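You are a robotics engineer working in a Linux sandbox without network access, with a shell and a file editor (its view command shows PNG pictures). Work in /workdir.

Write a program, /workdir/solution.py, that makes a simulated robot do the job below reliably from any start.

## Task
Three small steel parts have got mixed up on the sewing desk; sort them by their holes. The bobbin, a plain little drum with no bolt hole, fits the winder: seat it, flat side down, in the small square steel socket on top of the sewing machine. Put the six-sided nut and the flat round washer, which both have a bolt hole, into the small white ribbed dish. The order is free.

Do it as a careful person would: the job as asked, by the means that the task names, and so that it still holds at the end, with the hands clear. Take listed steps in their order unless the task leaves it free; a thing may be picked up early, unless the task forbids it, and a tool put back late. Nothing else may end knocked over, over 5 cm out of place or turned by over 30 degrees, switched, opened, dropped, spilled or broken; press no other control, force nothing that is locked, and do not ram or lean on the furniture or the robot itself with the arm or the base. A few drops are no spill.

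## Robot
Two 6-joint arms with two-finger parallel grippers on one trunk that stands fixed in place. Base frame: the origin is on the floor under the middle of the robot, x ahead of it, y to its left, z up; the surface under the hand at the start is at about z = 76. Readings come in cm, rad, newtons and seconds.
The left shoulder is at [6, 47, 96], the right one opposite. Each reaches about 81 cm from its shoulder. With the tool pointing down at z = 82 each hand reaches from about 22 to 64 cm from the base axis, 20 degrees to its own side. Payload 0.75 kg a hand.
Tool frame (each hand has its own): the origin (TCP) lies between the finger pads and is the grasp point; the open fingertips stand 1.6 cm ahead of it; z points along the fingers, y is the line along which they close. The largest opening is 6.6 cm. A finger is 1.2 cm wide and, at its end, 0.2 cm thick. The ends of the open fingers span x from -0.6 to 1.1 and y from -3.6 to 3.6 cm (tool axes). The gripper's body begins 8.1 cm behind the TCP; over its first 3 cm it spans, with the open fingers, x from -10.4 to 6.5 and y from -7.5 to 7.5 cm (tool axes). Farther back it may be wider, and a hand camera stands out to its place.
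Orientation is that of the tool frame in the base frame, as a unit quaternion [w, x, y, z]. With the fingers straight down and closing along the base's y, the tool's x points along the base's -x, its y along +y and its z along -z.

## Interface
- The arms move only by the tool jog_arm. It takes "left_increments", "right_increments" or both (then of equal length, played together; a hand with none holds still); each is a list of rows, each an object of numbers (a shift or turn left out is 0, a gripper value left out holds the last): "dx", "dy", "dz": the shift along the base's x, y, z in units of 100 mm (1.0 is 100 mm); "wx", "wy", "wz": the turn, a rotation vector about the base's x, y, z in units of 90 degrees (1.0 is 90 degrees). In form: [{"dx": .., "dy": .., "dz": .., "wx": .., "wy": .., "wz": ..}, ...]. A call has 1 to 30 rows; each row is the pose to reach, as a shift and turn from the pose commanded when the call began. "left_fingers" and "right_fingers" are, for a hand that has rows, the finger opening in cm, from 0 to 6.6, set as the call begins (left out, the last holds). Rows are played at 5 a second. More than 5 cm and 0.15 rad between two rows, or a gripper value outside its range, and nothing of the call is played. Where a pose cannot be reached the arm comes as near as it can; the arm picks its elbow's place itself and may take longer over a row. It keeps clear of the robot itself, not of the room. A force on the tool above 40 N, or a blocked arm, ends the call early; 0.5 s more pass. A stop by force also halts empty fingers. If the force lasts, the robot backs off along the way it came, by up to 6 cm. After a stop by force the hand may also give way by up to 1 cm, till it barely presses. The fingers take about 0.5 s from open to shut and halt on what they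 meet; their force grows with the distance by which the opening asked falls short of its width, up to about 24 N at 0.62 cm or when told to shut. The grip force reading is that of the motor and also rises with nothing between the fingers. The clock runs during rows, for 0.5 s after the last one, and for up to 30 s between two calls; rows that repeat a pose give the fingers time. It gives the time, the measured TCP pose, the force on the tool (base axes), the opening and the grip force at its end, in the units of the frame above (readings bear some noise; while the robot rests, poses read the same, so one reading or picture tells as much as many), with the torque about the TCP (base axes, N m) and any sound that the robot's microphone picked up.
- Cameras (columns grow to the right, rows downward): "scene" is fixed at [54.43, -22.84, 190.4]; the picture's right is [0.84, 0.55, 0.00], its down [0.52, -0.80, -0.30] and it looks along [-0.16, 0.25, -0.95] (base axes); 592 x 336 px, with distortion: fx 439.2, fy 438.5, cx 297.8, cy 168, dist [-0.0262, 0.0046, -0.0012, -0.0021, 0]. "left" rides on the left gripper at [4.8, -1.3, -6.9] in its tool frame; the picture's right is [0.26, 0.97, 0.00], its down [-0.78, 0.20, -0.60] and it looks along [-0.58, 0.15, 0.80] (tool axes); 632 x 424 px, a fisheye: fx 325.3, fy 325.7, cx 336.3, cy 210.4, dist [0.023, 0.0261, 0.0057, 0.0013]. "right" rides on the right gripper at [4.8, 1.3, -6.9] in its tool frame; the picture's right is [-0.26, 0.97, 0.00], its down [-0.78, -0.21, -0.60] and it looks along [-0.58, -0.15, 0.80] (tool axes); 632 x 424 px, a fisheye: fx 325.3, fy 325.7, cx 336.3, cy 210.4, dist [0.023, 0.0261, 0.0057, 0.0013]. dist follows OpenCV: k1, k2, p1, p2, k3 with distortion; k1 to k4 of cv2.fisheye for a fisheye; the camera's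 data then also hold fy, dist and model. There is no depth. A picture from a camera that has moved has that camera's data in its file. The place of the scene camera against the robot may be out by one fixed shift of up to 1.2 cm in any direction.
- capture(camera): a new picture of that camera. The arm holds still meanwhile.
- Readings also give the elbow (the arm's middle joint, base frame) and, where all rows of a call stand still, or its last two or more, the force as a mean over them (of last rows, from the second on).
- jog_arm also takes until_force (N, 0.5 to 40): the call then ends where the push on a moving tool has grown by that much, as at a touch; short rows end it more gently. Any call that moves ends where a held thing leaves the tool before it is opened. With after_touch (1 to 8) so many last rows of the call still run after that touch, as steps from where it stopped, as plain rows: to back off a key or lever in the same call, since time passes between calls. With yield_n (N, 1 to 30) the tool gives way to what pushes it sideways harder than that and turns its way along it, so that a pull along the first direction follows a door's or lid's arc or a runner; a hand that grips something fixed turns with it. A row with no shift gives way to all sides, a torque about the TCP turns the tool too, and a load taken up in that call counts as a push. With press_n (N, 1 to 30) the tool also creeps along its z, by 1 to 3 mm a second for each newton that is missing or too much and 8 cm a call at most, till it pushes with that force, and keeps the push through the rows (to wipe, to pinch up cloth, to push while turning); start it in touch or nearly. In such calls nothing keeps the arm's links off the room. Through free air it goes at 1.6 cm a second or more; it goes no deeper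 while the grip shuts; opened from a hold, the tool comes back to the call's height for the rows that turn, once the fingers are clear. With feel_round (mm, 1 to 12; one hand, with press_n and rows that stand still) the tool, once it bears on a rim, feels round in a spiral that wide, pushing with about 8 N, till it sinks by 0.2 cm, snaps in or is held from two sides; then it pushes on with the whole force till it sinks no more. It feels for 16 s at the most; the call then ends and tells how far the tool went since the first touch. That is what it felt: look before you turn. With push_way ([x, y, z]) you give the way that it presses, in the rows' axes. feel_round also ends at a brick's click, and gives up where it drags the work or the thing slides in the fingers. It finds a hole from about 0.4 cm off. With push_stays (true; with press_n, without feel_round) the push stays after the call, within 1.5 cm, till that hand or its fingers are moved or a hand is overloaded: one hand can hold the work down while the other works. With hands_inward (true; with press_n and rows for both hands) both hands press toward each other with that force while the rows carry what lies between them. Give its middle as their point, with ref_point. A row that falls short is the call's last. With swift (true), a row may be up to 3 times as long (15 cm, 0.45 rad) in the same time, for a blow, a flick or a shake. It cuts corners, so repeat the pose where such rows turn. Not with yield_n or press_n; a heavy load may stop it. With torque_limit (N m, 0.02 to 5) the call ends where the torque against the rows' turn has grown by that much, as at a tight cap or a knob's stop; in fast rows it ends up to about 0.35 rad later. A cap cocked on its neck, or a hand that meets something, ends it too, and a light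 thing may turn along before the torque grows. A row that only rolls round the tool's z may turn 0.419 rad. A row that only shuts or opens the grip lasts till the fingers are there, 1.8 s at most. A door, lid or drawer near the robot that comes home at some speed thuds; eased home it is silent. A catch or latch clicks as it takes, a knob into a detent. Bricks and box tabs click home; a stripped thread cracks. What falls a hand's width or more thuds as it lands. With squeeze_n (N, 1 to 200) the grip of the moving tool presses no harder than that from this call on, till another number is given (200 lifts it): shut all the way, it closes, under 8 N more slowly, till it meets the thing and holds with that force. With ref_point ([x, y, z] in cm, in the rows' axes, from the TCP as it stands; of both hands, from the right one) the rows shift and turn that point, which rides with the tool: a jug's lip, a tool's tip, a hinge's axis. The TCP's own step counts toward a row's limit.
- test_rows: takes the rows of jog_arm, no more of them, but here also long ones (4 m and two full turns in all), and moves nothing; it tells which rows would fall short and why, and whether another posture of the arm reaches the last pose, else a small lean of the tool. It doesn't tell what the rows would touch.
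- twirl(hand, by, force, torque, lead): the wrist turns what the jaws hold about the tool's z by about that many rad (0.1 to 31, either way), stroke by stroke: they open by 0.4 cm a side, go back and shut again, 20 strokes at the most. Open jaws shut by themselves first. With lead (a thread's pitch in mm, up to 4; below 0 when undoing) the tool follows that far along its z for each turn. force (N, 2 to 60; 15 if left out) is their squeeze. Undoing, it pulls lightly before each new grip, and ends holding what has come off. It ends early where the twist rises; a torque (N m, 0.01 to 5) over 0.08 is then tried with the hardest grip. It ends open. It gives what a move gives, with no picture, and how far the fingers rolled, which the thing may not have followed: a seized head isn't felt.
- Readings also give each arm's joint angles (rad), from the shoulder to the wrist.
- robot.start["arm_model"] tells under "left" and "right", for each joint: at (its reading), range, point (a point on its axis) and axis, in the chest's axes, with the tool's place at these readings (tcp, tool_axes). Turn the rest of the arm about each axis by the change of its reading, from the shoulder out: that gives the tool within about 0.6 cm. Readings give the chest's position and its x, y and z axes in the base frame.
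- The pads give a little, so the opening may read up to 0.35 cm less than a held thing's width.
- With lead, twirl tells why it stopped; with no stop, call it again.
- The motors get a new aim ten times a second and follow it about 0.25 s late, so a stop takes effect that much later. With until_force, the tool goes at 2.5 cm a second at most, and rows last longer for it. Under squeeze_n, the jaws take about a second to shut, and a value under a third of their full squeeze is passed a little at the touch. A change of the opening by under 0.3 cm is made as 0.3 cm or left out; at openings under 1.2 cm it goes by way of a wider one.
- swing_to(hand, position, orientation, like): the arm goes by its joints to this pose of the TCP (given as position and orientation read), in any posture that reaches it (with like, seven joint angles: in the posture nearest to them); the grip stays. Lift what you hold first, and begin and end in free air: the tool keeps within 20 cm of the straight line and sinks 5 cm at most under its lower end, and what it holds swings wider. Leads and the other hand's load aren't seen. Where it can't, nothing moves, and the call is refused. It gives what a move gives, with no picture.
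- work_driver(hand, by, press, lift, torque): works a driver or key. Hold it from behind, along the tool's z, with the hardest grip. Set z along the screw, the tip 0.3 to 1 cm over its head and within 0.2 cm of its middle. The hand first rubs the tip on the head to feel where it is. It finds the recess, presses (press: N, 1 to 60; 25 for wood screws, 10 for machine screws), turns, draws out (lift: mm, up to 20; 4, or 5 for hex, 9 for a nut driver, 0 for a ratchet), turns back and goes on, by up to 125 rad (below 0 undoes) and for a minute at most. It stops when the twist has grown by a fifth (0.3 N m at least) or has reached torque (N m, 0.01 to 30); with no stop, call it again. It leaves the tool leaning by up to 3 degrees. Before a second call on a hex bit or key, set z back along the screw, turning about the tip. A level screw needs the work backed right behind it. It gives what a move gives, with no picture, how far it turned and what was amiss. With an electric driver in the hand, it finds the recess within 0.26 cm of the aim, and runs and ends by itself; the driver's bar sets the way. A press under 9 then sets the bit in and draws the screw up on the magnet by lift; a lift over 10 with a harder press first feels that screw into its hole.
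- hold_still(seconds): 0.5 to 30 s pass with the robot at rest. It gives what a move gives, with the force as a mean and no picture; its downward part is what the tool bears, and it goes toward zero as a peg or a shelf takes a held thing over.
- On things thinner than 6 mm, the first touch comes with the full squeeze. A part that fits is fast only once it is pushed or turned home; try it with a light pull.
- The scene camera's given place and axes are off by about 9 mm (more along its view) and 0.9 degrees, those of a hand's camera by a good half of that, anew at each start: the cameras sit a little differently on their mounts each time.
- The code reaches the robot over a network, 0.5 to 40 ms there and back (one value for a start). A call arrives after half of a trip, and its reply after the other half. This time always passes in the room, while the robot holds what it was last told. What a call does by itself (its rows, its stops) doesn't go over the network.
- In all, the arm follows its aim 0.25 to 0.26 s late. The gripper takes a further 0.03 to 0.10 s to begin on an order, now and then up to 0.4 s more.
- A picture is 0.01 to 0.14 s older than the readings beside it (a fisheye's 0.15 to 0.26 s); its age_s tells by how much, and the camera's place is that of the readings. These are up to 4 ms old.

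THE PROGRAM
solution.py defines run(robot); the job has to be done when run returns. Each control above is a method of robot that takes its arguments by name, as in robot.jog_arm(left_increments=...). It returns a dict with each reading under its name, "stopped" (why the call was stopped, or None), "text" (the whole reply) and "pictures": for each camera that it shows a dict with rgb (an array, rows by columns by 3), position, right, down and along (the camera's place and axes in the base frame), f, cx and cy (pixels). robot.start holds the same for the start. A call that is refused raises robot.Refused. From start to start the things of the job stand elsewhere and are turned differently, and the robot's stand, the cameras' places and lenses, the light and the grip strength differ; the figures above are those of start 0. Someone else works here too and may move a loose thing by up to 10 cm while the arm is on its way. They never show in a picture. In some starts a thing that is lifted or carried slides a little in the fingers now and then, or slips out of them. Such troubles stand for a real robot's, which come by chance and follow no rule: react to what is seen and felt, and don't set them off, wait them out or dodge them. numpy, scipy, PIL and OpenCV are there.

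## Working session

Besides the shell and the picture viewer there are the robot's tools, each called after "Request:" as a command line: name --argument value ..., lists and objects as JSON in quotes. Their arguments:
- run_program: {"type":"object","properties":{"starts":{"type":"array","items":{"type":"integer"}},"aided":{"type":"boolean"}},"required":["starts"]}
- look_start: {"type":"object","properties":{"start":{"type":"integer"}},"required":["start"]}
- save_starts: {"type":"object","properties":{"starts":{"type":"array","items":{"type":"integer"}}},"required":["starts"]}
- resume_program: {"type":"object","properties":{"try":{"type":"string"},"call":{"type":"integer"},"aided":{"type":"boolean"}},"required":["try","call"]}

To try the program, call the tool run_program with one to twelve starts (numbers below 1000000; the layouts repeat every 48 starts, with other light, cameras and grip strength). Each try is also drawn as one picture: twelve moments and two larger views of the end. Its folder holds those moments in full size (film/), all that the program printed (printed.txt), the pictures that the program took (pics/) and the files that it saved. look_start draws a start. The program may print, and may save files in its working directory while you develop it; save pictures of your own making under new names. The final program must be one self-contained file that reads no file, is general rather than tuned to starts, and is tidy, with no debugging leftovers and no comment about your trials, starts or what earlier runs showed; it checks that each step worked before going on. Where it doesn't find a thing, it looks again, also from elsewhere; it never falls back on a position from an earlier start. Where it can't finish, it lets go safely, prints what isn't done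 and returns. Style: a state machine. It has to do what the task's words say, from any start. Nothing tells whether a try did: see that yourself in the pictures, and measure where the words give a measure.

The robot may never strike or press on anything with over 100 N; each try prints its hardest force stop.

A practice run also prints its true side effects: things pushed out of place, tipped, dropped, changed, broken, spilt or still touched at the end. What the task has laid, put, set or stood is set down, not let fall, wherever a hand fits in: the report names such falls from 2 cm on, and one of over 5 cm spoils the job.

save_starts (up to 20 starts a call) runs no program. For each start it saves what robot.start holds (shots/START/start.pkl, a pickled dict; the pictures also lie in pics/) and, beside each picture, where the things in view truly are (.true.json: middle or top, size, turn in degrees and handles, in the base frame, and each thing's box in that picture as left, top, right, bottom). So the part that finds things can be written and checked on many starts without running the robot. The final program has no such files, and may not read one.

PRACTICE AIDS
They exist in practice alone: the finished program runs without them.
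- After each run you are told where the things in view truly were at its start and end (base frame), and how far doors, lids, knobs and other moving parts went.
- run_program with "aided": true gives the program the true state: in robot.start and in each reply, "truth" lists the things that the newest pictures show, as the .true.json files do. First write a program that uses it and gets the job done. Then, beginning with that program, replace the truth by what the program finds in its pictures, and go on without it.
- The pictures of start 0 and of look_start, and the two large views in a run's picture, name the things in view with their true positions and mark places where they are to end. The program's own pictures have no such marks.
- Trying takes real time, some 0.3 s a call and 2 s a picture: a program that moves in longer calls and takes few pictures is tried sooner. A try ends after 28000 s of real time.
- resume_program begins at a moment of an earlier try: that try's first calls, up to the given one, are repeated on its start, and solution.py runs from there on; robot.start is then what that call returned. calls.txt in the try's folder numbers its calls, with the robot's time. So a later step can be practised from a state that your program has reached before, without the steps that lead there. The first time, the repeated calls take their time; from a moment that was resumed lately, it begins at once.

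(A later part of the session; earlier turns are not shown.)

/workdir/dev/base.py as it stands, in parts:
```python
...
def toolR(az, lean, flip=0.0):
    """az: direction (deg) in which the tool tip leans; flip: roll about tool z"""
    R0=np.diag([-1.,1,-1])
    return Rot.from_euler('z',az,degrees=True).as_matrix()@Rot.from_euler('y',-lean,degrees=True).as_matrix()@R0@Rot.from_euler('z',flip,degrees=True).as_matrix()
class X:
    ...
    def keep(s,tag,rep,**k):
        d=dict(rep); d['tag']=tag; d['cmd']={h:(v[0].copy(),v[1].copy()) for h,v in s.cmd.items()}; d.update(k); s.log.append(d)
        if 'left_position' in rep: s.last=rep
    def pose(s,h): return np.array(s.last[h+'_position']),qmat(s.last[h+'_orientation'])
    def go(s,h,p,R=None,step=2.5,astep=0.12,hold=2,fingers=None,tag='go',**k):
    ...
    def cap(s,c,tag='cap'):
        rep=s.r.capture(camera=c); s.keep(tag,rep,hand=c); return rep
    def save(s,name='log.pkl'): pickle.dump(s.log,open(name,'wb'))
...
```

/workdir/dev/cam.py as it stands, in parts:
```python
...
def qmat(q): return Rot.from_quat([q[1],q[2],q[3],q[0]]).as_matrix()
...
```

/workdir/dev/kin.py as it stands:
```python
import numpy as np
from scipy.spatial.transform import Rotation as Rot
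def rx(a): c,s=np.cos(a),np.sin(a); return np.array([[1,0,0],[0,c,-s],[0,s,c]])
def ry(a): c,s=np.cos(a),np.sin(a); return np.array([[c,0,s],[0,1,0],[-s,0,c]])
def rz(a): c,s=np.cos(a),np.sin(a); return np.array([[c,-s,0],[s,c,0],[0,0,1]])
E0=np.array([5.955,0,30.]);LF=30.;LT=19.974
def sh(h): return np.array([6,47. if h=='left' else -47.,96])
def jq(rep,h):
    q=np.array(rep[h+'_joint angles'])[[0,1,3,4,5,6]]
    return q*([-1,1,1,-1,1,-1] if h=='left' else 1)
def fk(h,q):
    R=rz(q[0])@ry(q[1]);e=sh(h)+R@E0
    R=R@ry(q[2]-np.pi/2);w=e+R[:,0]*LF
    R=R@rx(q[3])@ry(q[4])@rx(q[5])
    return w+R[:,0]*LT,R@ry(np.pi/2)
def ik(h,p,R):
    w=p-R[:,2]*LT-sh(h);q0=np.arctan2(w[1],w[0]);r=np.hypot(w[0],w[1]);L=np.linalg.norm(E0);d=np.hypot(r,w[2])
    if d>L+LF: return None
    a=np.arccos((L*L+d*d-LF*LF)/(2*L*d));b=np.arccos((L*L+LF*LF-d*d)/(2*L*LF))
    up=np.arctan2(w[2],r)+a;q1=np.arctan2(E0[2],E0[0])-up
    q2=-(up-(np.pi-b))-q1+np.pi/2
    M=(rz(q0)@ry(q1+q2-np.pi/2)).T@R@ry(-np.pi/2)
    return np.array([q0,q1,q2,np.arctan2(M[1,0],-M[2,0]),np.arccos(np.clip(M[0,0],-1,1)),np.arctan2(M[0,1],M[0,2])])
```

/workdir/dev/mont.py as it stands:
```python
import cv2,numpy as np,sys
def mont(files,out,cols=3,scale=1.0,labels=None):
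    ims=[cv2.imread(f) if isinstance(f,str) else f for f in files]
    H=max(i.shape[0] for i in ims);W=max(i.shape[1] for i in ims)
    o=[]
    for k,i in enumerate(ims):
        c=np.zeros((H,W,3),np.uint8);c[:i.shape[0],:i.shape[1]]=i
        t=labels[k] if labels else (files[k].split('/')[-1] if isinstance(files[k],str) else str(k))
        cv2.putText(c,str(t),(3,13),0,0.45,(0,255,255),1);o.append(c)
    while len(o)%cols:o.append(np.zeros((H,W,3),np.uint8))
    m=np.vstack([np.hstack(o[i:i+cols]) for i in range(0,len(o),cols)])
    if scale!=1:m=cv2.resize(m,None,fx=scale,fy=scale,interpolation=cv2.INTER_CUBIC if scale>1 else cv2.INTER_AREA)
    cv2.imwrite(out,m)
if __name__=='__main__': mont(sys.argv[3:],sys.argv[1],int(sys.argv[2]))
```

View /workdir/pics/m0.png

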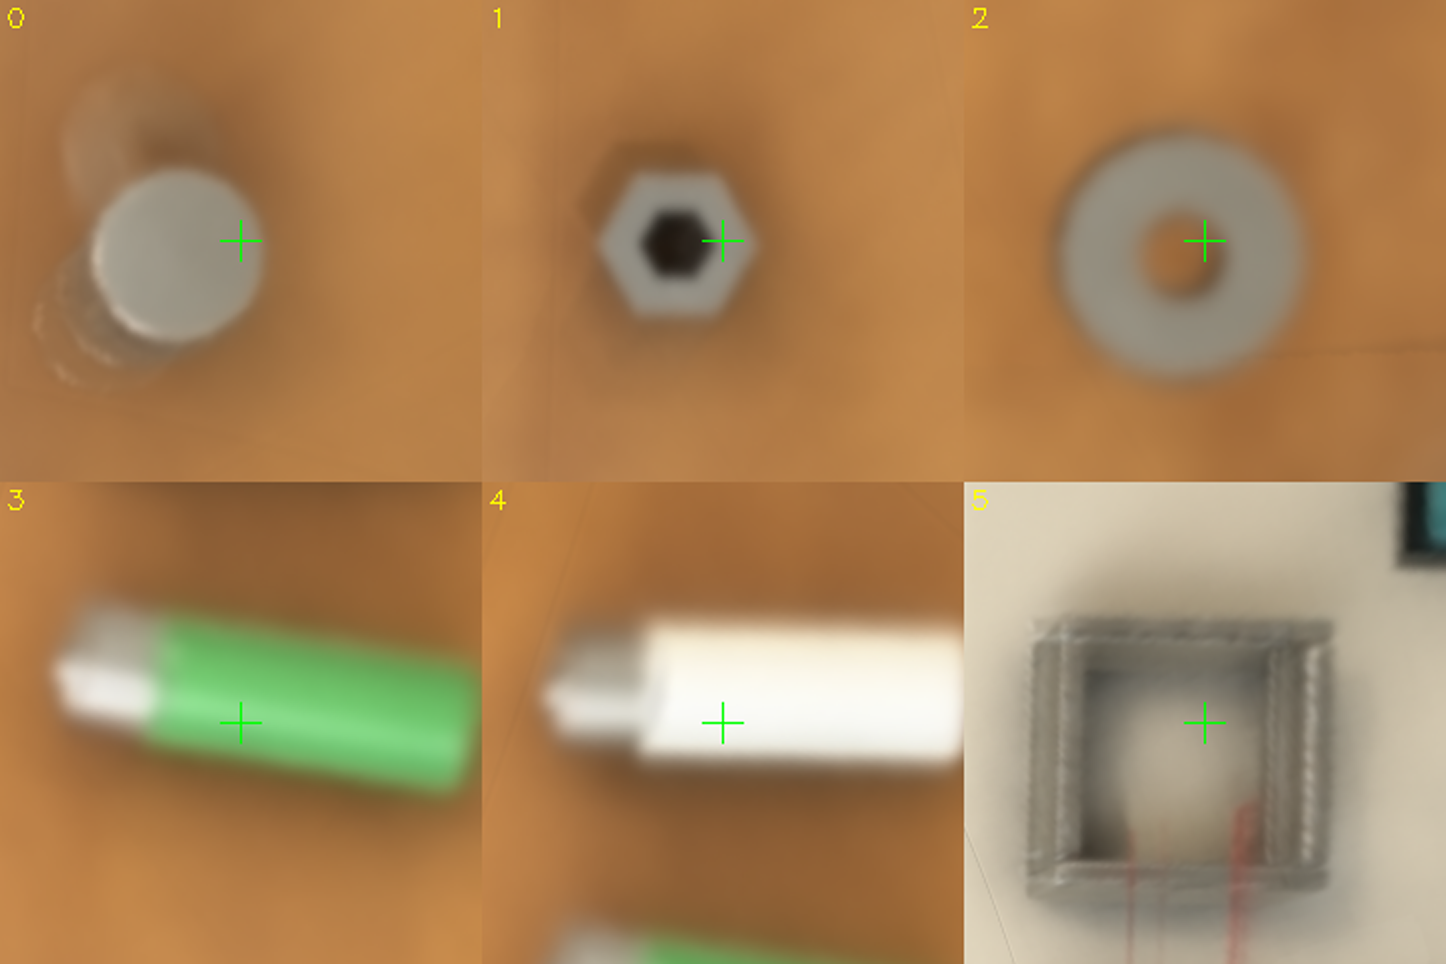

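```bash
cd /workdir; cat > dev/err.py <<'E'
import sys;sys.path.insert(0,'dev')
from cam import *;from kin import *
for run in sys.argv[1:]:
  V,X,masks=pickle.load(open(f'runs/{run}/ba.pkl','rb'))
  print(run)
  for v in V:
    c=v['cam'];h=v['h'];r=v['rep'];p=np.array(r[h+'_position']);Rt=qmat(r[h+'_orientation'])
    dR=c.R@c.R0.T;pt=c.p+dR@(p-c.p0);w=np.degrees(Rot.from_matrix(dR).as_rotvec());q=jq(r,h)
    Ra=rz(q[0])
    print(h[0],np.degrees(q).round(0),'tcp err(arm)',(Ra.T@(pt-p)).round(2),'rot(arm)',(Ra.T@w).round(1),'rot(tool)',(Rt.T@w).round(1), 'wrist err',(Ra.T@(pt-dR@Rt[:,2]*LT-p+Rt[:,2]*LT)).round(2))
E
python3 dev/err.py 007_start0
```

```text
007_start0
r [  0. -19.  91.   0. 109.  -0.] tcp err(arm) [ 0.59  0.21 -0.32] rot(arm) [-1.1 -1.3 -3.8] rot(tool) [ 1.1 -1.3  3.8] wrist err [ 0.16  0.6  -0.32]
l [  0. -19.  91.  -0. 109.   0.] tcp err(arm) [ 0.61 -0.13 -0.75] rot(arm) [-3.1 -1.2 -3.6] rot(tool) [ 3.1 -1.2  3.6] wrist err [ 0.25  0.96 -0.79]
r [ 36.  10.  71.   0. 109.   0.] tcp err(arm) [ 0.85  0.25 -0.33] rot(arm) [-1.4 -1.1 -3.6] rot(tool) [ 0.7 -1.1  3.8] wrist err [ 0.48  0.52 -0.27]
r [ 47.  28.  54.   0. 113.   0.] tcp err(arm) [ 0.82  0.32 -0.33] rot(arm) [-1.7 -1.2 -3.5] rot(tool) [ 0.7 -1.2  3.8] wrist err [ 0.43  0.58 -0.24]
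r [ 47.  28.  68.   0. 100.   0.] tcp err(arm) [ 0.83  0.34 -0.36] rot(arm) [-1.8 -1.2 -3.3] rot(tool) [ 0.8 -1.2  3.6] wrist err [ 0.44  0.65 -0.26]
r [47. 29. 76.  0. 89.  0.] tcp err(arm) [ 0.92  0.37 -0.33] rot(arm) [-1.7 -1.1 -3.1] rot(tool) [ 0.8 -1.1  3.4] wrist err [ 0.55  0.67 -0.24]
r [47. 29. 69.  0. 99.  0.] tcp err(arm) [ 0.86  0.36 -0.39] rot(arm) [-1.9 -1.2 -3.2] rot(tool) [ 0.8 -1.2  3.6] wrist err [ 0.48  0.67 -0.28]
r [ 47.  29.  54.   0. 113.   0.] tcp err(arm) [ 0.83  0.34 -0.39] rot(arm) [-1.8 -1.1 -3.5] rot(tool) [ 0.7 -1.1  3.9] wrist err [ 0.46  0.61 -0.29]
r [47. 18. 83. -0. 80.  0.] tcp err(arm) [ 0.92  0.35 -0.11] rot(arm) [-0.8 -1.2 -3.2] rot(tool) [ 0.7 -1.2  3.2] wrist err [ 0.51  0.62 -0.1 ]
r [47.  9. 98.  0. 60.  0.] tcp err(arm) [0.92 0.4  0.19] rot(arm) [ 0.1 -1.2 -3. ] rot(tool) [ 0.6 -1.2  3. ] wrist err [0.51 0.62 0.09]
r [47. 16. 84.  0. 80.  0.] tcp err(arm) [ 0.93  0.33 -0.03] rot(arm) [-0.7 -1.2 -3.3] rot(tool) [ 0.7 -1.2  3.3] wrist err [ 0.53  0.59 -0.04]
r [ 47.  17.  84.   0.  80. -40.] tcp err(arm) [ 0.69  0.74 -0.08] rot(arm) [-0.8 -1.1 -3.2] rot(tool) [ 1.3 -0.4  3.2] wrist err [ 0.3   1.01 -0.08]
r [47. 17. 84. -0. 80.  0.] tcp err(arm) [ 0.92  0.33 -0.06] rot(arm) [-0.7 -1.2 -3.2] rot(tool) [ 0.7 -1.2  3.3] wrist err [ 0.5   0.6  -0.07]
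r [47. 17. 84. -0. 80. 40.] tcp err(arm) [ 0.84 -0.14 -0.07] rot(arm) [-0.7 -1.3 -3.2] rot(tool) [-0.3 -1.4  3.2] wrist err [ 0.4   0.11 -0.08]
r [47. 17. 84. -1. 81. 80.] tcp err(arm) [ 0.46 -0.46 -0.05] rot(arm) [-0.8 -1.4 -3.2] rot(tool) [-1.2 -1.   3.2] wrist err [-0.01 -0.19 -0.05]
r [ 47.  17.  83.  -1.  81. 120.] tcp err(arm) [-0.01 -0.45 -0.08] rot(arm) [-0.9 -1.4 -3.1] rot(tool) [-1.5 -0.   3.2] wrist err [-0.46 -0.16 -0.08]
r [ 47.  17.  83.  -0.  82. 160.] tcp err(arm) [-0.39 -0.13 -0.07] rot(arm) [-1.  -1.3 -3.2] rot(tool) [-1.3  0.9  3.3] wrist err [-0.84  0.19 -0.06]
r [ 47.   6. 101.  -0.  55. 160.] tcp err(arm) [-0.34 -0.08 -0.16] rot(arm) [ 0.3 -1.3 -2.9] rot(tool) [-1.   1.   2.9] wrist err [-0.76  0.13 -0.3 ]
r [47. 17. 84. -1. 81. 81.] tcp err(arm) [ 0.46 -0.46 -0.01] rot(arm) [-0.8 -1.4 -3.2] rot(tool) [-1.2 -0.9  3.2] wrist err [-0.01 -0.2  -0.02]
r [47. 17. 84.  0. 80.  0.] tcp err(arm) [ 0.93  0.35 -0.06] rot(arm) [-0.8 -1.2 -3.2] rot(tool) [ 0.7 -1.2  3.2] wrist err [ 0.52  0.62 -0.06]
r [  40.   17.   85.   15.   80. -175.] tcp err(arm) [-0.6   0.26 -0.29] rot(arm) [-1.  -0.2 -3.5] rot(tool) [-0.7  1.2  3.4] wrist err [-0.98  0.57 -0.21]
r [47. 17. 82.  0. 82. 13.] tcp err(arm) [ 0.93  0.18 -0.1 ] rot(arm) [-0.9 -1.2 -3.3] rot(tool) [ 0.4 -1.4  3.3] wrist err [ 0.51  0.46 -0.09]
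r [ 53.  15.  87. -14.  76. 174.] tcp err(arm) [-0.35  0.    0.04] rot(arm) [-0.6 -2.2 -2.9] rot(tool) [-1.   1.3  3.3] wrist err [-0.86  0.26 -0.05]
r [ 47.  20.  78.  -1.  87. -12.] tcp err(arm) [ 0.89  0.49 -0.15] rot(arm) [-1.1 -1.2 -3.2] rot(tool) [ 1.  -1.   3.4] wrist err [ 0.5   0.78 -0.12]
r [ 49.  19.  82.  -1.  86. -12.] tcp err(arm) [ 0.88  0.5  -0.16] rot(arm) [-1.2 -1.3 -3.2] rot(tool) [ 1.  -1.   3.3] wrist err [ 0.47  0.79 -0.13]
r [ 48.  20.  79.  -1.  87. -13.] tcp err(arm) [ 0.88  0.48 -0.14] rot(arm) [-1.1 -1.3 -3.2] rot(tool) [ 1.  -1.   3.4] wrist err [ 0.46  0.76 -0.11]
r [ 49.  23.  74.  -1.  88. -13.] tcp err(arm) [ 0.87  0.5  -0.11] rot(arm) [-1.1 -1.3 -3.3] rot(tool) [ 1.  -1.   3.4] wrist err [ 0.47  0.79 -0.09]
r [ 48.  22.  78.  -1.  87. -13.] tcp err(arm) [ 0.88  0.49 -0.17] rot(arm) [-1.2 -1.2 -3.2] rot(tool) [ 1.  -0.9  3.4] wrist err [ 0.49  0.78 -0.13]
r [ 46.  19.  82.  -1.  86. -13.] tcp err(arm) [ 0.88  0.5  -0.19] rot(arm) [-1.2 -1.2 -3.2] rot(tool) [ 1.  -0.9  3.4] wrist err [ 0.49  0.79 -0.15]
r [ 47.  20.  79.  -1.  86. -12.] tcp err(arm) [ 0.88  0.49 -0.14] rot(arm) [-1.1 -1.3 -3.3] rot(tool) [ 1.  -1.   3.4] wrist err [ 0.48  0.77 -0.12]
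r [ 61.  31.  72.  -1.  82. -12.] tcp err(arm) [ 0.94  0.58 -0.08] rot(arm) [-1.  -1.3 -3.2] rot(tool) [ 0.9 -1.   3.3] wrist err [ 0.53  0.83 -0.05]
r [ 60.  41.  67.  -1.  78. -13.] tcp err(arm) [ 0.98  0.62 -0.08] rot(arm) [-1.  -1.4 -3.1] rot(tool) [ 0.9 -1.1  3.2] wrist err [ 0.54  0.87 -0.04]
r [ 61.  43.  70.  -2.  61. -12.] tcp err(arm) [1.03 0.7  0.14] rot(arm) [-0.2 -1.3 -3. ] rot(tool) [ 0.7 -1.1  3. ] wrist err [0.6  0.88 0.09]
r [ 61.  34.  72.  -1.  82. -12.] tcp err(arm) [ 1.01  0.54 -0.07] rot(arm) [-1.1 -1.3 -3.1] rot(tool) [ 0.9 -1.1  3.3] wrist err [ 0.59  0.79 -0.03]
r [ 44.   6. 116.  -1.  64. -12.] tcp err(arm) [ 0.94  0.52 -0.22] rot(arm) [-1.  -1.2 -2.8] rot(tool) [ 0.9 -0.9  3. ] wrist err [ 0.56  0.78 -0.19]
r [ 28.   3. 121.  -1.  72. -12.] tcp err(arm) [ 0.8   0.45 -0.45] rot(arm) [-1.8 -1.1 -2.7] rot(tool) [ 1.3 -0.8  3.1] wrist err [ 0.45  0.83 -0.36]
r [ 20.  13.  95.  -1.  87. -13.] tcp err(arm) [ 0.68  0.38 -0.45] rot(arm) [-1.9 -1.2 -3. ] rot(tool) [ 1.3 -0.8  3.4] wrist err [ 0.33  0.77 -0.37]
r [  1. -17.  98.  -1. 106. -12.] tcp err(arm) [ 0.61  0.29 -0.35] rot(arm) [-1.5 -1.2 -3.6] rot(tool) [ 1.3 -0.9  3.8] wrist err [ 0.23  0.69 -0.32]
l [-31.   1.  78.   0. 111.  -0.] tcp err(arm) [ 0.26 -0.27 -0.96] rot(arm) [-3.7 -1.4 -3.1] rot(tool) [ 3.1 -1.4  3.7] wrist err [-0.19  0.84 -0.92]
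l [-45.  11.  79.  -0. 101.  -0.] tcp err(arm) [ 0.28 -0.33 -0.98] rot(arm) [-3.8 -1.4 -2.4] rot(tool) [ 3.3 -1.4  3. ] wrist err [-0.19  0.82 -0.93]
l [-45.  14.  94.  -0.  83.   0.] tcp err(arm) [ 0.33 -0.36 -0.97] rot(arm) [-3.5 -1.5 -1.3] rot(tool) [ 3.2 -1.5  1.8] wrist err [-0.15  0.78 -0.93]
l [-48.  20.  99.  -0.  71.   0.] tcp err(arm) [ 0.33 -0.33 -1.  ] rot(arm) [-3.2 -1.4 -0.6] rot(tool) [ 3.  -1.4  1.1] wrist err [-0.16  0.73 -0.96]
l [-51.  22. 104.  -0.  54.   0.] tcp err(arm) [ 0.53 -0.08 -0.88] rot(arm) [-2.3 -1.4 -0.1] rot(tool) [ 2.3 -1.4  0.1] wrist err [ 0.04  0.72 -0.91]
l [-51.  14. 125.  -0.  18.   0.] tcp err(arm) [ 0.82  0.62 -0.51] rot(arm) [-0.4 -1.2  1.1] rot(tool) [-0.1 -1.2 -1.1] wrist err [ 0.43  0.58 -0.69]
l [-51.  12.  96.   0.  72.  -0.] tcp err(arm) [ 0.5  -0.29 -0.86] rot(arm) [-2.8 -1.4 -1.2] rot(tool) [ 2.8 -1.4  1.1] wrist err [ 0.01  0.69 -0.88]
l [-51.  13.  95.  -1.  73.  60.] tcp err(arm) [ 0.53 -0.82 -0.85] rot(arm) [-3.1 -2.2 -1.1] rot(tool) [-0.3 -3.8  1.2] wrist err [-0.22  0.27 -0.9 ]
l [-51.  13.  94.  -1.  74. 120.] tcp err(arm) [ 0.14 -1.11 -0.8 ] rot(arm) [-3.9 -2.  -1.2] rot(tool) [-3.7 -2.3  1.3] wrist err [-0.54  0.24 -0.86]
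l [-51.   1. 104.   0.  58. 160.] tcp err(arm) [ 0.12 -0.85 -0.72] rot(arm) [-3.1 -1.5 -1.4] rot(tool) [-3.7  0.3  0.4] wrist err [-0.38  0.33 -0.91]
l [-43.  10.  64.  -0.  87. 160.] tcp err(arm) [ 0.03 -0.91 -0.69] rot(arm) [-3.  -1.6 -3.4] rot(tool) [-4.2  0.2  2.2] wrist err [-0.45  0.47 -0.92]
l [-41.  18.  62.  -0.  67. 165.] tcp err(arm) [ 0.19 -0.6  -0.59] rot(arm) [-2.1 -1.6 -2.8] rot(tool) [-3.6  0.7  1.1] wrist err [-0.24  0.56 -0.93]
l [-40.  28.  53.  -0.  65. 165.] tcp err(arm) [ 0.12 -0.51 -0.58] rot(arm) [-2.1 -1.6 -2.6] rot(tool) [-3.5  0.8  1.1] wrist err [-0.33  0.61 -0.92]
l [-43.  12.  63.  -0.  87. 160.] tcp err(arm) [ 0.01 -0.9  -0.71] rot(arm) [-3.1 -1.6 -3.3] rot(tool) [-4.3  0.2  2.2] wrist err [-0.48  0.48 -0.93]
l [-43.  12.  64.  -1.  87.  81.] tcp err(arm) [ 0.59 -0.77 -0.47] rot(arm) [-2.4 -2.1 -3. ] rot(tool) [-1.6 -3.5  2.1] wrist err [-0.08  0.37 -0.74]
l [-43.  19.  50.   0. 102.   0.] tcp err(arm) [ 0.5  -0.14 -0.64] rot(arm) [-2.2 -1.4 -3.5] rot(tool) [ 2.8 -1.4  3. ] wrist err [ 0.04  0.83 -0.75]
l [-41.  28.  43.   0.  94.   0.] tcp err(arm) [ 0.55  0.02 -0.55] rot(arm) [-2.  -1.4 -3.1] rot(tool) [ 2.7 -1.4  2.5] wrist err [ 0.1   0.98 -0.69]
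l [-41.  31.  45.   0.  79.  -0.] tcp err(arm) [ 0.64  0.17 -0.29] rot(arm) [-1.5 -1.4 -2.5] rot(tool) [ 2.4 -1.4  1.7] wrist err [ 0.22  1.02 -0.5 ]
l [-41.  31.  47.   0.  71.  -0.] tcp err(arm) [ 0.66  0.29 -0.22] rot(arm) [-1.3 -1.4 -2.2] rot(tool) [ 2.2 -1.4  1.3] wrist err [ 0.26  1.05 -0.47]
l [-43.  21.  50.  -0. 102.  -0.] tcp err(arm) [ 0.47 -0.09 -0.68] rot(arm) [-2.4 -1.4 -3.4] rot(tool) [ 2.8 -1.4  3. ] wrist err [ 0.01  0.9  -0.77]
```

```bash
cd /workdir; cat > dev/fit.py <<'E'
import sys;sys.path.insert(0,'dev')
from cam import *;from kin import *
from scipy.optimize import least_squares
def frames(h,q):
    o=sh(h);R0=rz(q[0]);R1=R0@ry(q[1]);e=o+R1@E0;R2=R1@ry(q[2]-np.pi/2);w=e+R2[:,0]*LF;R3=R2@rx(q[3]);R4=R3@ry(q[4]);R5=R4@rx(q[5])
    ax=[R0[:,2],R1[:,1],R2[:,1],R3[:,0],R4[:,1],R5[:,0]];pt=[o,o,e,w,w,w]
    M=[(1,.8,o+R1@[1,0,20.6]),(2,.32,e+R2[:,0]*10.5),(3,.41,e+R2[:,0]*25),(4,.115,w+R4[:,0]*4.7),(5,.65,w+R5@[9,0,2.3])]
    tau=np.array([sum(np.cross(c-pt[j],[0,0,-9.81*m])@ax[j] for k,m,c in M if k>=j)/100 for j in range(6)])
    return tau
if __name__=='__main__':
 for run in sys.argv[1:]:
  V,X,masks=pickle.load(open(f'runs/{run}/ba.pkl','rb'))
  D=[]
  for v in V:
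    c=v['cam'];h=v['h'];r=v['rep'];p=np.array(r[h+'_position']);Rt=qmat(r[h+'_orientation'])
    D.append([h,Rt.T@(c.p0-p),Rt.T@c.R0,c])
  M={h:(np.mean([d[1] for d in D if d[0]==h],0),Rot.from_matrix([d[2] for d in D if d[0]==h]).mean().as_matrix()) for h in('left','right')}
  print({h:(M[h][0],np.std([d[1] for d in D if d[0]==h],0)) for h in M})
  Q=[]
  for v in V:
    c=v['cam'];h=v['h'];Rt=c.R0@M[h][1].T;q=ik(h,c.p0-Rt@M[h][0],Rt);Q.append((h,q,frames(h,q),c))
  for mode in range(4):
    def res(x):
        out=[]
        for h,q,tau,c in Q:
            a=x[7+24*(h=='left'):][:24]
            qq=q+a[:6]+(mode in(1,3))*a[12:18]*tau+(mode>=2)*a[18:24]*np.tanh(tau/0.03)
            p,R=fk(h,qq);pc=p+R@(M[h][0]+a[6:9]);Rc=R@Rot.from_rotvec(a[9:12]).as_matrix()@M[h][1]
            G=Rot.from_rotvec(x[3:6]).as_matrix();o=np.array([38,4,76.])
            out.append(np.r_[(o+(1+x[6])*G@(c.p-o)+x[:3]-pc)/0.1,np.degrees(Rot.from_matrix(G@c.R@Rc.T).as_rotvec())/0.15])
        pr=np.r_[[.1]*3,[.004]*3,.008,np.tile(np.r_[[.05]*6,[.5]*3,[.012]*3,[.02]*6,[.01]*6],2)]
        return np.r_[np.ravel(out),x/pr]
    f=least_squares(res,np.zeros(55),loss='soft_l1');r=f.fun[:6*len(Q)].reshape(-1,6)*np.r_[[.1]*3,[.15]*3]
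    print(run,'mode',mode,'rms',np.sqrt((r**2).mean(0)),'max',abs(r).max(0),'gauge',f.x[:7])
    for k in(0,1):
        a=f.x[7+24*k:][:24];print('  ','RL'[k],'dq',np.degrees(a[:6]).round(2),'cam',a[6:9].round(2),np.degrees(a[9:12]).round(2),'comp',np.degrees(a[12:18]).round(2),'play',np.degrees(a[18:]).round(2))
E
python3 dev/fit.py 007_start0 007_start48
```

```text
{'left': (array([ 4.662, -1.196, -6.958]), array([0.017, 0.013, 0.02 ])), 'right': (array([ 4.85 ,  1.276, -6.878]), array([0.017, 0.017, 0.018]))}
007_start0 mode 0 rms [0.043 0.038 0.042 0.079 0.058 0.046] max [0.206 0.157 0.128 0.289 0.218 0.123] gauge [ 0.361 -0.272  0.143  0.    -0.002 -0.003  0.   ]
   R dq [ 0.25 -0.61  0.39 -0.96 -1.1   3.75] cam [-0.71  0.16  0.21] [-0.08  0.07  0.09] comp [-0. -0.  0. -0. -0. -0.] play [ 0. -0. -0.  0. -0. -0.]
   L dq [ 1.05 -0.07 -0.19 -3.65 -1.09  3.46] cam [-0.38  0.27  0.87] [-0.65  0.01  0.1 ] comp [0. 0. 0. 0. 0. 0.] play [0. 0. 0. 0. 0. 0.]
007_start0 mode 1 rms [0.035 0.037 0.038 0.08  0.044 0.04 ] max [0.106 0.124 0.148 0.302 0.158 0.103] gauge [ 0.398 -0.33   0.118 -0.    -0.003 -0.003 -0.   ]
   R dq [ 0.21 -0.67  0.39 -0.99 -1.15  3.76] cam [-0.71  0.16  0.21] [-0.08  0.08  0.09] comp [ 0.    0.01  0.02 -0.15 -0.16 -0.09] play [ 0.  0. -0.  0. -0.  0.]
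   L dq [ 1.04  0.36 -0.37 -3.67 -1.15  3.5 ] cam [-0.39  0.27  0.9 ] [-0.67  0.01  0.1 ] comp [-0.   -0.05  0.02  0.4   0.17  0.24] play [0. 0. 0. 0. 0. 0.]
007_start0 mode 2 rms [0.043 0.038 0.043 0.077 0.053 0.039] max [0.203 0.155 0.132 0.298 0.21  0.106] gauge [ 0.368 -0.263  0.159  0.001 -0.003 -0.003  0.   ]
   R dq [ 0.25 -0.6   0.37 -0.97 -1.11  3.76] cam [-0.71  0.16  0.21] [-0.07  0.08  0.09] comp [ 0. -0.  0. -0. -0. -0.] play [ 0.   -0.02  0.01 -0.02 -0.01 -0.03]
   L dq [ 1.04 -0.08 -0.18 -3.69 -1.04  3.44] cam [-0.38  0.29  0.87] [-0.71  0.    0.1 ] comp [ 0. -0. -0. -0.  0.  0.] play [-0.   -0.   -0.01  0.13 -0.04  0.07]
007_start0 mode 3 rms [0.036 0.036 0.039 0.078 0.04  0.036] max [0.109 0.122 0.16  0.316 0.11  0.104] gauge [ 0.403 -0.321  0.128  0.    -0.003 -0.003 -0.   ]
   R dq [ 0.21 -0.66  0.37 -1.   -1.15  3.76] cam [-0.71  0.16  0.22] [-0.07  0.08  0.09] comp [-0.    0.01  0.02 -0.05 -0.17 -0.02] play [-0.   -0.03  0.01 -0.02  0.   -0.02]
   L dq [ 1.04  0.33 -0.36 -3.71 -1.09  3.47] cam [-0.39  0.29  0.9 ] [-0.72  0.    0.1 ] comp [-0.   -0.06  0.03 -0.18  0.25 -0.02] play [-0.    0.01 -0.01  0.16 -0.06  0.06]
{'left': (array([ 4.663, -1.197, -6.946]), array([0.015, 0.015, 0.013])), 'right': (array([ 4.851,  1.277, -6.88 ]), array([0.012, 0.017, 0.014]))}
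007_start48 mode 0 rms [0.114 0.048 0.06  0.106 0.153 0.058] max [0.748 0.197 0.186 0.366 0.872 0.163] gauge [ 0.386 -0.2    0.164  0.002 -0.005 -0.003 -0.   ]
   R dq [ 0.26 -0.69  0.31 -1.   -0.96  4.01] cam [0.31 0.38 0.21] [-0.34  0.01  0.1 ] comp [-0. -0. -0.  0.  0. -0.] play [0. 0. 0. 0. 0. 0.]
   L dq [ 1.13 -0.33  0.07 -3.69 -1.19  3.91] cam [ 0.53 -0.21  0.15] [-0.31  0.04  0.15] comp [0. 0. 0. 0. 0. 0.] play [0. 0. 0. 0. 0. 0.]
007_start48 mode 1 rms [0.092 0.044 0.063 0.112 0.125 0.057] max [0.56  0.15  0.237 0.387 0.58  0.163] gauge [ 0.402 -0.284  0.127  0.002 -0.006 -0.004 -0.001]
   R dq [ 0.24 -0.85  0.33 -1.04 -1.    4.04] cam [0.31 0.38 0.25] [-0.35 -0.01  0.1 ] comp [0.   0.01 0.03 0.17 0.05 0.21] play [ 0. -0.  0. -0. -0.  0.]
   L dq [ 1.07  0.28 -0.68 -3.71 -1.38  3.91] cam [ 0.53 -0.21  0.16] [-0.32  0.05  0.15] comp [ 0.   -0.08  0.21  0.17  0.29  0.26] play [0. 0. 0. 0. 0. 0.]
007_start48 mode 2 rms [0.115 0.05  0.061 0.1   0.145 0.056] max [0.738 0.189 0.191 0.372 0.858 0.181] gauge [ 0.39  -0.2    0.162  0.002 -0.005 -0.003 -0.   ]
   R dq [ 0.27 -0.68  0.33 -1.   -1.    4.  ] cam [0.32 0.38 0.21] [-0.34  0.01  0.1 ] comp [ 0. -0. -0.  0.  0.  0.] play [ 0.   -0.03  0.01 -0.   -0.01  0.06]
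   L dq [ 1.11 -0.33  0.08 -3.72 -1.3   3.87] cam [ 0.53 -0.2   0.16] [-0.35  0.02  0.15] comp [ 0.  0. -0. -0. -0. -0.] play [-0.   -0.01  0.    0.12  0.13  0.08]
007_start48 mode 3 rms [0.094 0.045 0.063 0.107 0.117 0.055] max [0.556 0.143 0.239 0.398 0.559 0.185] gauge [ 0.408 -0.278  0.133  0.002 -0.006 -0.004 -0.001]
   R dq [ 0.24 -0.82  0.32 -1.04 -1.04  4.03] cam [0.31 0.38 0.24] [-0.34 -0.    0.1 ] comp [0.   0.01 0.04 0.36 0.14 0.04] play [ 0.   -0.03  0.01 -0.03 -0.02  0.07]
   L dq [ 1.06  0.25 -0.6  -3.73 -1.43  3.87] cam [ 0.52 -0.2   0.16] [-0.37  0.04  0.15] comp [ 0.   -0.08  0.2  -0.47  0.18  0.01] play [ 0.    0.01 -0.02  0.18  0.1   0.07]
```

```bash
cd /workdir; cat dev/base.py dev/kin.py > solution.py; cat >> solution.py <<'E'
def run(robot):
    x=X(robot)
    x.go('left',[33,14,112],toolR(-50,0))
    x.go('right',[30,-16,112],toolR(60,35)); x.go('right',[30,-10,113],toolR(75,50),hold=3); x.cap('right')
    for f in (-40,-85,-130): x.go('left',[33,14,112],toolR(-50,0,f),hold=3); x.cap('right')
    x.go('left',[33,14,112],toolR(-50,0,-40),fingers=2.0,hold=3); x.cap('right'); x.cap('left')
    x.go('left',[33,14,112],toolR(-50,0,50),hold=3); x.cap('right')
    x.go('left',[33,14,112],toolR(-50,0,140),hold=3); x.cap('right')
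    for g in (0,3.0,4.0,5.0): x.go('left',[33,14,112],toolR(-50,0,140),fingers=g,hold=4); x.cap('left')
    x.go('left',[33,30,115],toolR(-30,0,0),fingers=6.6)
    h='right'
    x.go(h,[34,-12,95],toolR(50,0)); x.go(h,[34,-12,84],toolR(50,0))
    q=ik(h,*x.cmd[h])
    def show(t):
        qm=ik(h,*x.pose(h)); print('   Q',t,x.last['time'],np.degrees(qm-q0).round(2),np.degrees(q-qm).round(2))
    q0=q.copy(); show('0')
    for k in range(3): x.keep('hold',robot.hold_still(seconds=3)); show('hold')
    for d in [.3,.3,.3,.3,.3,.3,-.3,-.3,-.3,-.3,-.3,-.3,-.3,-.3,-.3,-.3,-.3,-.3,.6,.6,.6,.6,.6,.6]:
        q=q+np.radians(d)*np.array([.4,1,.7,.5,.5,.5]); x.go(h,*fk(h,q),hold=0); show(d)
    for k in range(3): x.keep('hold',robot.hold_still(seconds=3)); show('hold')
    x.save()
E
```

```text
(no output)
```

Request:
run_program --starts '[0]' --aided true

```text
start 0: the program ran to its end; ended at 85 s after 58 calls; force stops 0; side effects: none; picture: runs/008_start0/film.png
truly, at the start (base frame, cm): bobbin middle [35.4, 12.0, 76.6], turned -113.0 degrees; bobbin winder seat top [52.2, 8.0, 102.0], turned -90.0 degrees; hex nut middle [35.1, 3.8, 76.4], turned -91.0 degrees; ramekin middle [48.8, -13.0, 78.3], turned 109.0 degrees; flat washer middle [44.1, -2.0, 76.1], turned 94.0 degrees; sewing machine run button middle [48.8, 33.0, 93.0], slid to -0.0 (shut 0.0, open 0.3); thread spool middle [38.0, 50.0, 78.2], turned -90.0 degrees; flat battery middle [38.0, -34.0, 76.7], turned -90.0 degrees; flat battery middle [38.0, -30.0, 76.7], turned -82.0 degrees; battery charger middle [52.0, -45.0, 77.7], turned -90.0 degrees
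truly, at the end (base frame, cm): bobbin middle [35.4, 12.0, 76.6], turned -113.0 degrees; bobbin winder seat top [52.2, 8.0, 102.0], turned -90.0 degrees; hex nut middle [35.1, 3.8, 76.4], turned -91.0 degrees; ramekin middle [48.8, -13.0, 78.3], turned 109.0 degrees; flat washer middle [44.1, -2.0, 76.1], turned 94.0 degrees; flat battery middle [38.0, -30.0, 76.7], turned -82.0 degrees; sewing machine power switch middle [45.2, 6.0, 79.2], slid to -0.0 (shut 0.0, open 1.2); flat battery middle [38.0, -34.0, 76.7], turned -90.0 degrees; sewing machine stitch dial middle [47.0, 7.5, 92.0], turned to 0.0 degrees (shut 0.0, open 180.0); sewing machine run button middle [48.8, 33.0, 93.0], slid to -0.0 (shut 0.0, open 0.3); sewing machine handwheel middle [54.0, 0.8, 96.0], turned to 0.0 degrees (shut 0.0, open 360.0); rubber stamp middle [62.0, -18.0, 79.4], turned -90.0 degrees; sewing machine middle [54.0, 20.0, 91.5], turned -90.0 degrees; sewing machine winder lever middle [55.9, 4.5, 102.7], slid to 0.0 (shut 0.0, open 1.2); battery charger middle [52.0, -45.0, 77.7], turned -90.0 degrees; ink pad middle [70.0, -28.0, 76.6], turned -90.0 degrees
truly, parts that move: sewing machine run button slides from 0 (shut) to 3 (open) mm: -0 at the start, -0 to -0 on the way, -0 at the end; sewing machine stitch dial turns from 0 (shut) to 180 (open) degrees: 0 at the start, 0 to 0 on the way, 0 at the end; sewing machine winder lever slides from 0 (shut) to 12 (open) mm: 0 at the start, 0 to 0 on the way, 0 at the end; sewing machine handwheel turns from 0 (shut) to 360 (open) degrees: 0 at the start, 0 to 0 on the way, 0 at the end; sewing machine power switch slides from 0 (shut) to 12 (open) mm: -0 at the start, -0 to -0 on the way, -0 at the end
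9, -0.4, -7.3] gap 6.6 0.1 None []
   Q -0.3 67.0 [ 0.04  1.15  0.84 -0.19 -0.5   0.24] [-0.28 -1.75 -1.26 -0.11  0.2  -0.54]
go right t 67.7 cmd [ 34.78 -11.7   85.  ] err [-0.81 -0.74 -1.93] [-2.1  1.7 -0. ] F [-0.2, -0.6, -7.0] gap 6.6 0.1 None []
   Q -0.3 67.7 [-0.14  0.76  0.76 -0.49 -0.81 -0.18] [-0.22 -1.66 -1.39  0.04  0.36 -0.27]
go right t 68.5 cmd [ 35.04 -11.6   85.34] err [-0.82 -0.68 -1.94] [-2.1  1.5 -0. ] F [0.5, 2.0, -6.7] gap 6.6 0.0 None []
   Q -0.3 68.5 [-0.15  0.44  0.57 -0.79 -1.07 -0.13] [-0.33 -1.64 -1.41  0.19  0.47 -0.47]
go right t 69.2 cmd [ 35.29 -11.51  85.68] err [-0.78 -0.71 -2.  ] [-2.2  1.8 -0.2] F [-1.3, -2.1, -7.7] gap 6.6 0.2 None []
   Q -0.3 69.2 [-0.41  0.3   0.2  -0.72 -0.96 -0.34] [-0.19 -1.8  -1.25 -0.03  0.21 -0.41]
go right t 69.9 cmd [ 35.55 -11.42  86.03] err [-0.75 -0.68 -1.91] [-1.9  1.7  0. ] F [0.6, -0.1, -7.2] gap 6.6 0.0 None []
   Q -0.3 69.9 [-0.57 -0.24  0.16 -0.82 -1.37 -0.8 ] [-0.15 -1.56 -1.42 -0.08  0.47 -0.1 ]
go right t 70.6 cmd [ 35.04 -11.6   85.34] err [-0.26 -0.42 -1.19] [-0.8  0.7  0. ] F [6.1, 7.7, -3.4] gap 6.6 0.1 None []
   Q 0.6 70.6 [-0.57 -0.24  0.11 -0.58 -1.41 -0.73] [ 0.09 -0.96 -0.95 -0.02  0.81  0.13]
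go right t 71.3 cmd [ 34.52 -11.79  84.66] err [-0.05 -0.32 -0.64] [-0.4 -0.  -0.2] F [8.2, 9.1, 0.5] gap 6.6 0.1 None []
   Q 0.6 71.3 [-0.33 -0.26  0.41 -0.6  -1.19 -0.07] [ 0.09 -0.34 -0.83  0.3   0.89 -0.23]
go right t 72.1 cmd [ 34. -12.  84.] err [-0.01 -0.17 -0.2 ] [ 0.3 -0.4  0.1] F [3.8, 3.7, 0.8] gap 6.6 0.1 None []
   Q 0.6 72.1 [-0.08 -0.28  0.94 -0.12 -1.12 -0.07] [ 0.08  0.28 -0.94  0.12  1.12  0.07]
go right t 72.8 cmd [ 33.47 -12.22  83.35] err [ 0.13 -0.06  0.17] [ 0.3 -0.5 -0.2] F [1.5, 0.6, 4.6] gap 6.6 0.1 None []
   Q 0.6 72.8 [ 0.18  0.16  0.8   0.   -0.19  0.63] [ 0.06  0.44 -0.38  0.3   0.49 -0.33]
go right t 73.5 cmd [ 32.94 -12.45  82.71] err [ 0.13 -0.    0.26] [ 0.6 -0.7  0.1] F [3.2, 2.2, 4.4] gap 6.6 0.1 None []
   Q 0.6 73.5 [ 0.41  0.54  1.4   0.43 -0.2   0.48] [ 0.07  0.66 -0.56  0.17  0.8   0.12]
go right t 74.2 cmd [ 32.41 -12.68  82.09] err [0.18 0.03 0.22] [ 0.6 -0.6 -0. ] F [2.8, 2.3, 4.0] gap 6.6 0.1 None []
   Q 0.6 74.2 [0.59 1.31 1.6  0.83 0.21 0.81] [ 0.13  0.49 -0.34  0.07  0.69  0.09]
   Q hold 77.8 [0.62 1.26 1.77 0.83 0.08 0.88] [ 0.1   0.54 -0.51  0.07  0.82  0.02]
   Q hold 81.3 [0.62 1.27 1.78 0.83 0.07 0.88] [ 0.1   0.53 -0.52  0.07  0.83  0.02]
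   Q hold 84.8 [0.62 1.27 1.78 0.83 0.07 0.88] [ 0.1   0.53 -0.52  0.07  0.83  0.02]
```

```bash
cd /workdir; grep " Q " runs/008_start0/printed.txt; cd runs/008_start0/pics; ls; python3 /workdir/dev/mont.py /workdir/pics/m0.png 3 $(ls *_right.png | tail -n +2) $(ls *_left.png | tail -n +2)
```

```text
   Q 0 46.1 [ 0.12 -0.62  0.58 -0.24 -0.38  0.55] [-0.12  0.62 -0.58  0.24  0.38 -0.55]
   Q hold 49.6 [ 0.12 -0.62  0.58 -0.24 -0.38  0.55] [-0.12  0.62 -0.58  0.24  0.38 -0.55]
   Q hold 53.1 [ 0.12 -0.61  0.59 -0.24 -0.39  0.55] [-0.12  0.61 -0.59  0.24  0.39 -0.55]
   Q hold 56.6 [ 0.12 -0.61  0.59 -0.24 -0.39  0.55] [-0.12  0.61 -0.59  0.24  0.39 -0.55]
   Q 0.3 57.4 [ 0.09 -0.12  0.6  -0.06 -0.32  0.58] [ 0.03  0.42 -0.39  0.21  0.47 -0.43]
   Q 0.3 58.1 [ 0.34  0.03  0.99 -0.06 -0.35  0.68] [-0.1   0.57 -0.57  0.36  0.65 -0.38]
   Q 0.3 58.8 [ 0.34  0.25  1.21  0.07 -0.34  0.61] [ 0.02  0.65 -0.58  0.38  0.79 -0.16]
   Q 0.3 59.5 [ 0.56  0.74  1.49  0.27 -0.03  0.87] [-0.08  0.46 -0.65  0.33  0.63 -0.27]
   Q 0.3 60.3 [0.67 1.03 1.74 0.4  0.15 1.02] [-0.07  0.47 -0.69  0.35  0.6  -0.27]
   Q 0.3 61.1 [0.73 1.32 1.81 0.9  0.35 0.9 ] [-0.01  0.48 -0.55  0.    0.55 -0.  ]
   Q -0.3 61.8 [0.7  1.27 1.93 0.65 0.12 0.9 ] [-0.1   0.23 -0.88  0.1   0.63 -0.15]
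   Q -0.3 62.5 [ 0.65  1.32  1.88  0.65 -0.13  0.85] [-0.17 -0.12 -1.04 -0.05  0.73 -0.25]
   Q -0.3 63.3 [ 0.53  1.31  1.85  0.64 -0.09  0.74] [-0.17 -0.41 -1.22 -0.19  0.54 -0.29]
   Q -0.3 64.0 [ 0.55  1.36  1.78  0.21 -0.01  0.64] [-0.31 -0.76 -1.36  0.09  0.31 -0.34]
   Q -0.3 64.7 [ 0.28  1.37  1.73  0.31 -0.28  0.42] [-0.16 -1.07 -1.52 -0.16  0.43 -0.27]
   Q -0.3 65.5 [ 0.15  1.35  1.37  0.19 -0.62  0.5 ] [-0.15 -1.35 -1.37 -0.19  0.62 -0.5 ]
   Q -0.3 66.3 [ 0.11  1.35  0.95 -0.13 -0.45  0.12] [-0.23 -1.65 -1.16 -0.02  0.3  -0.27]
   Q -0.3 67.0 [ 0.04  1.15  0.84 -0.19 -0.5   0.24] [-0.28 -1.75 -1.26 -0.11  0.2  -0.54]
   Q -0.3 67.7 [-0.14  0.76  0.76 -0.49 -0.81 -0.18] [-0.22 -1.66 -1.39  0.04  0.36 -0.27]
   Q -0.3 68.5 [-0.15  0.44  0.57 -0.79 -1.07 -0.13] [-0.33 -1.64 -1.41  0.19  0.47 -0.47]
   Q -0.3 69.2 [-0.41  0.3   0.2  -0.72 -0.96 -0.34] [-0.19 -1.8  -1.25 -0.03  0.21 -0.41]
   Q -0.3 69.9 [-0.57 -0.24  0.16 -0.82 -1.37 -0.8 ] [-0.15 -1.56 -1.42 -0.08  0.47 -0.1 ]
   Q 0.6 70.6 [-0.57 -0.24  0.11 -0.58 -1.41 -0.73] [ 0.09 -0.96 -0.95 -0.02  0.81  0.13]
   Q 0.6 71.3 [-0.33 -0.26  0.41 -0.6  -1.19 -0.07] [ 0.09 -0.34 -0.83  0.3   0.89 -0.23]
   Q 0.6 72.1 [-0.08 -0.28  0.94 -0.12 -1.12 -0.07] [ 0.08  0.28 -0.94  0.12  1.12  0.07]
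   Q 0.6 72.8 [ 0.18  0.16  0.8   0.   -0.19  0.63] [ 0.06  0.44 -0.38  0.3   0.49 -0.33]
   Q 0.6 73.5 [ 0.41  0.54  1.4   0.43 -0.2   0.48] [ 0.07  0.66 -0.56  0.17  0.8   0.12]
   Q 0.6 74.2 [0.59 1.31 1.6  0.83 0.21 0.81] [ 0.13  0.49 -0.34  0.07  0.69  0.09]
   Q hold 77.8 [0.62 1.26 1.77 0.83 0.08 0.88] [ 0.1   0.54 -0.51  0.07  0.82  0.02]
   Q hold 81.3 [0.62 1.27 1.78 0.83 0.07 0.88] [ 0.1   0.53 -0.52  0.07  0.83  0.02]
   Q hold 84.8 [0.62 1.27 1.78 0.83 0.07 0.88] [ 0.1   0.53 -0.52  0.07  0.83  0.02]
000_left.json
000_left.png
000_right.json
000_right.png
000_scene.json
000_scene.png
005_right.json
005_right.png
007_right.json
007_right.png
010_right.json
010_right.png
012_right.json
012_right.png
015_right.json
015_right.png
016_left.json
016_left.png
018_right.json
018_right.png
021_right.json
021_right.png
023_left.json
023_left.png
025_left.json
025_left.png
028_left.json
028_left.png
030_left.json
030_left.png
```

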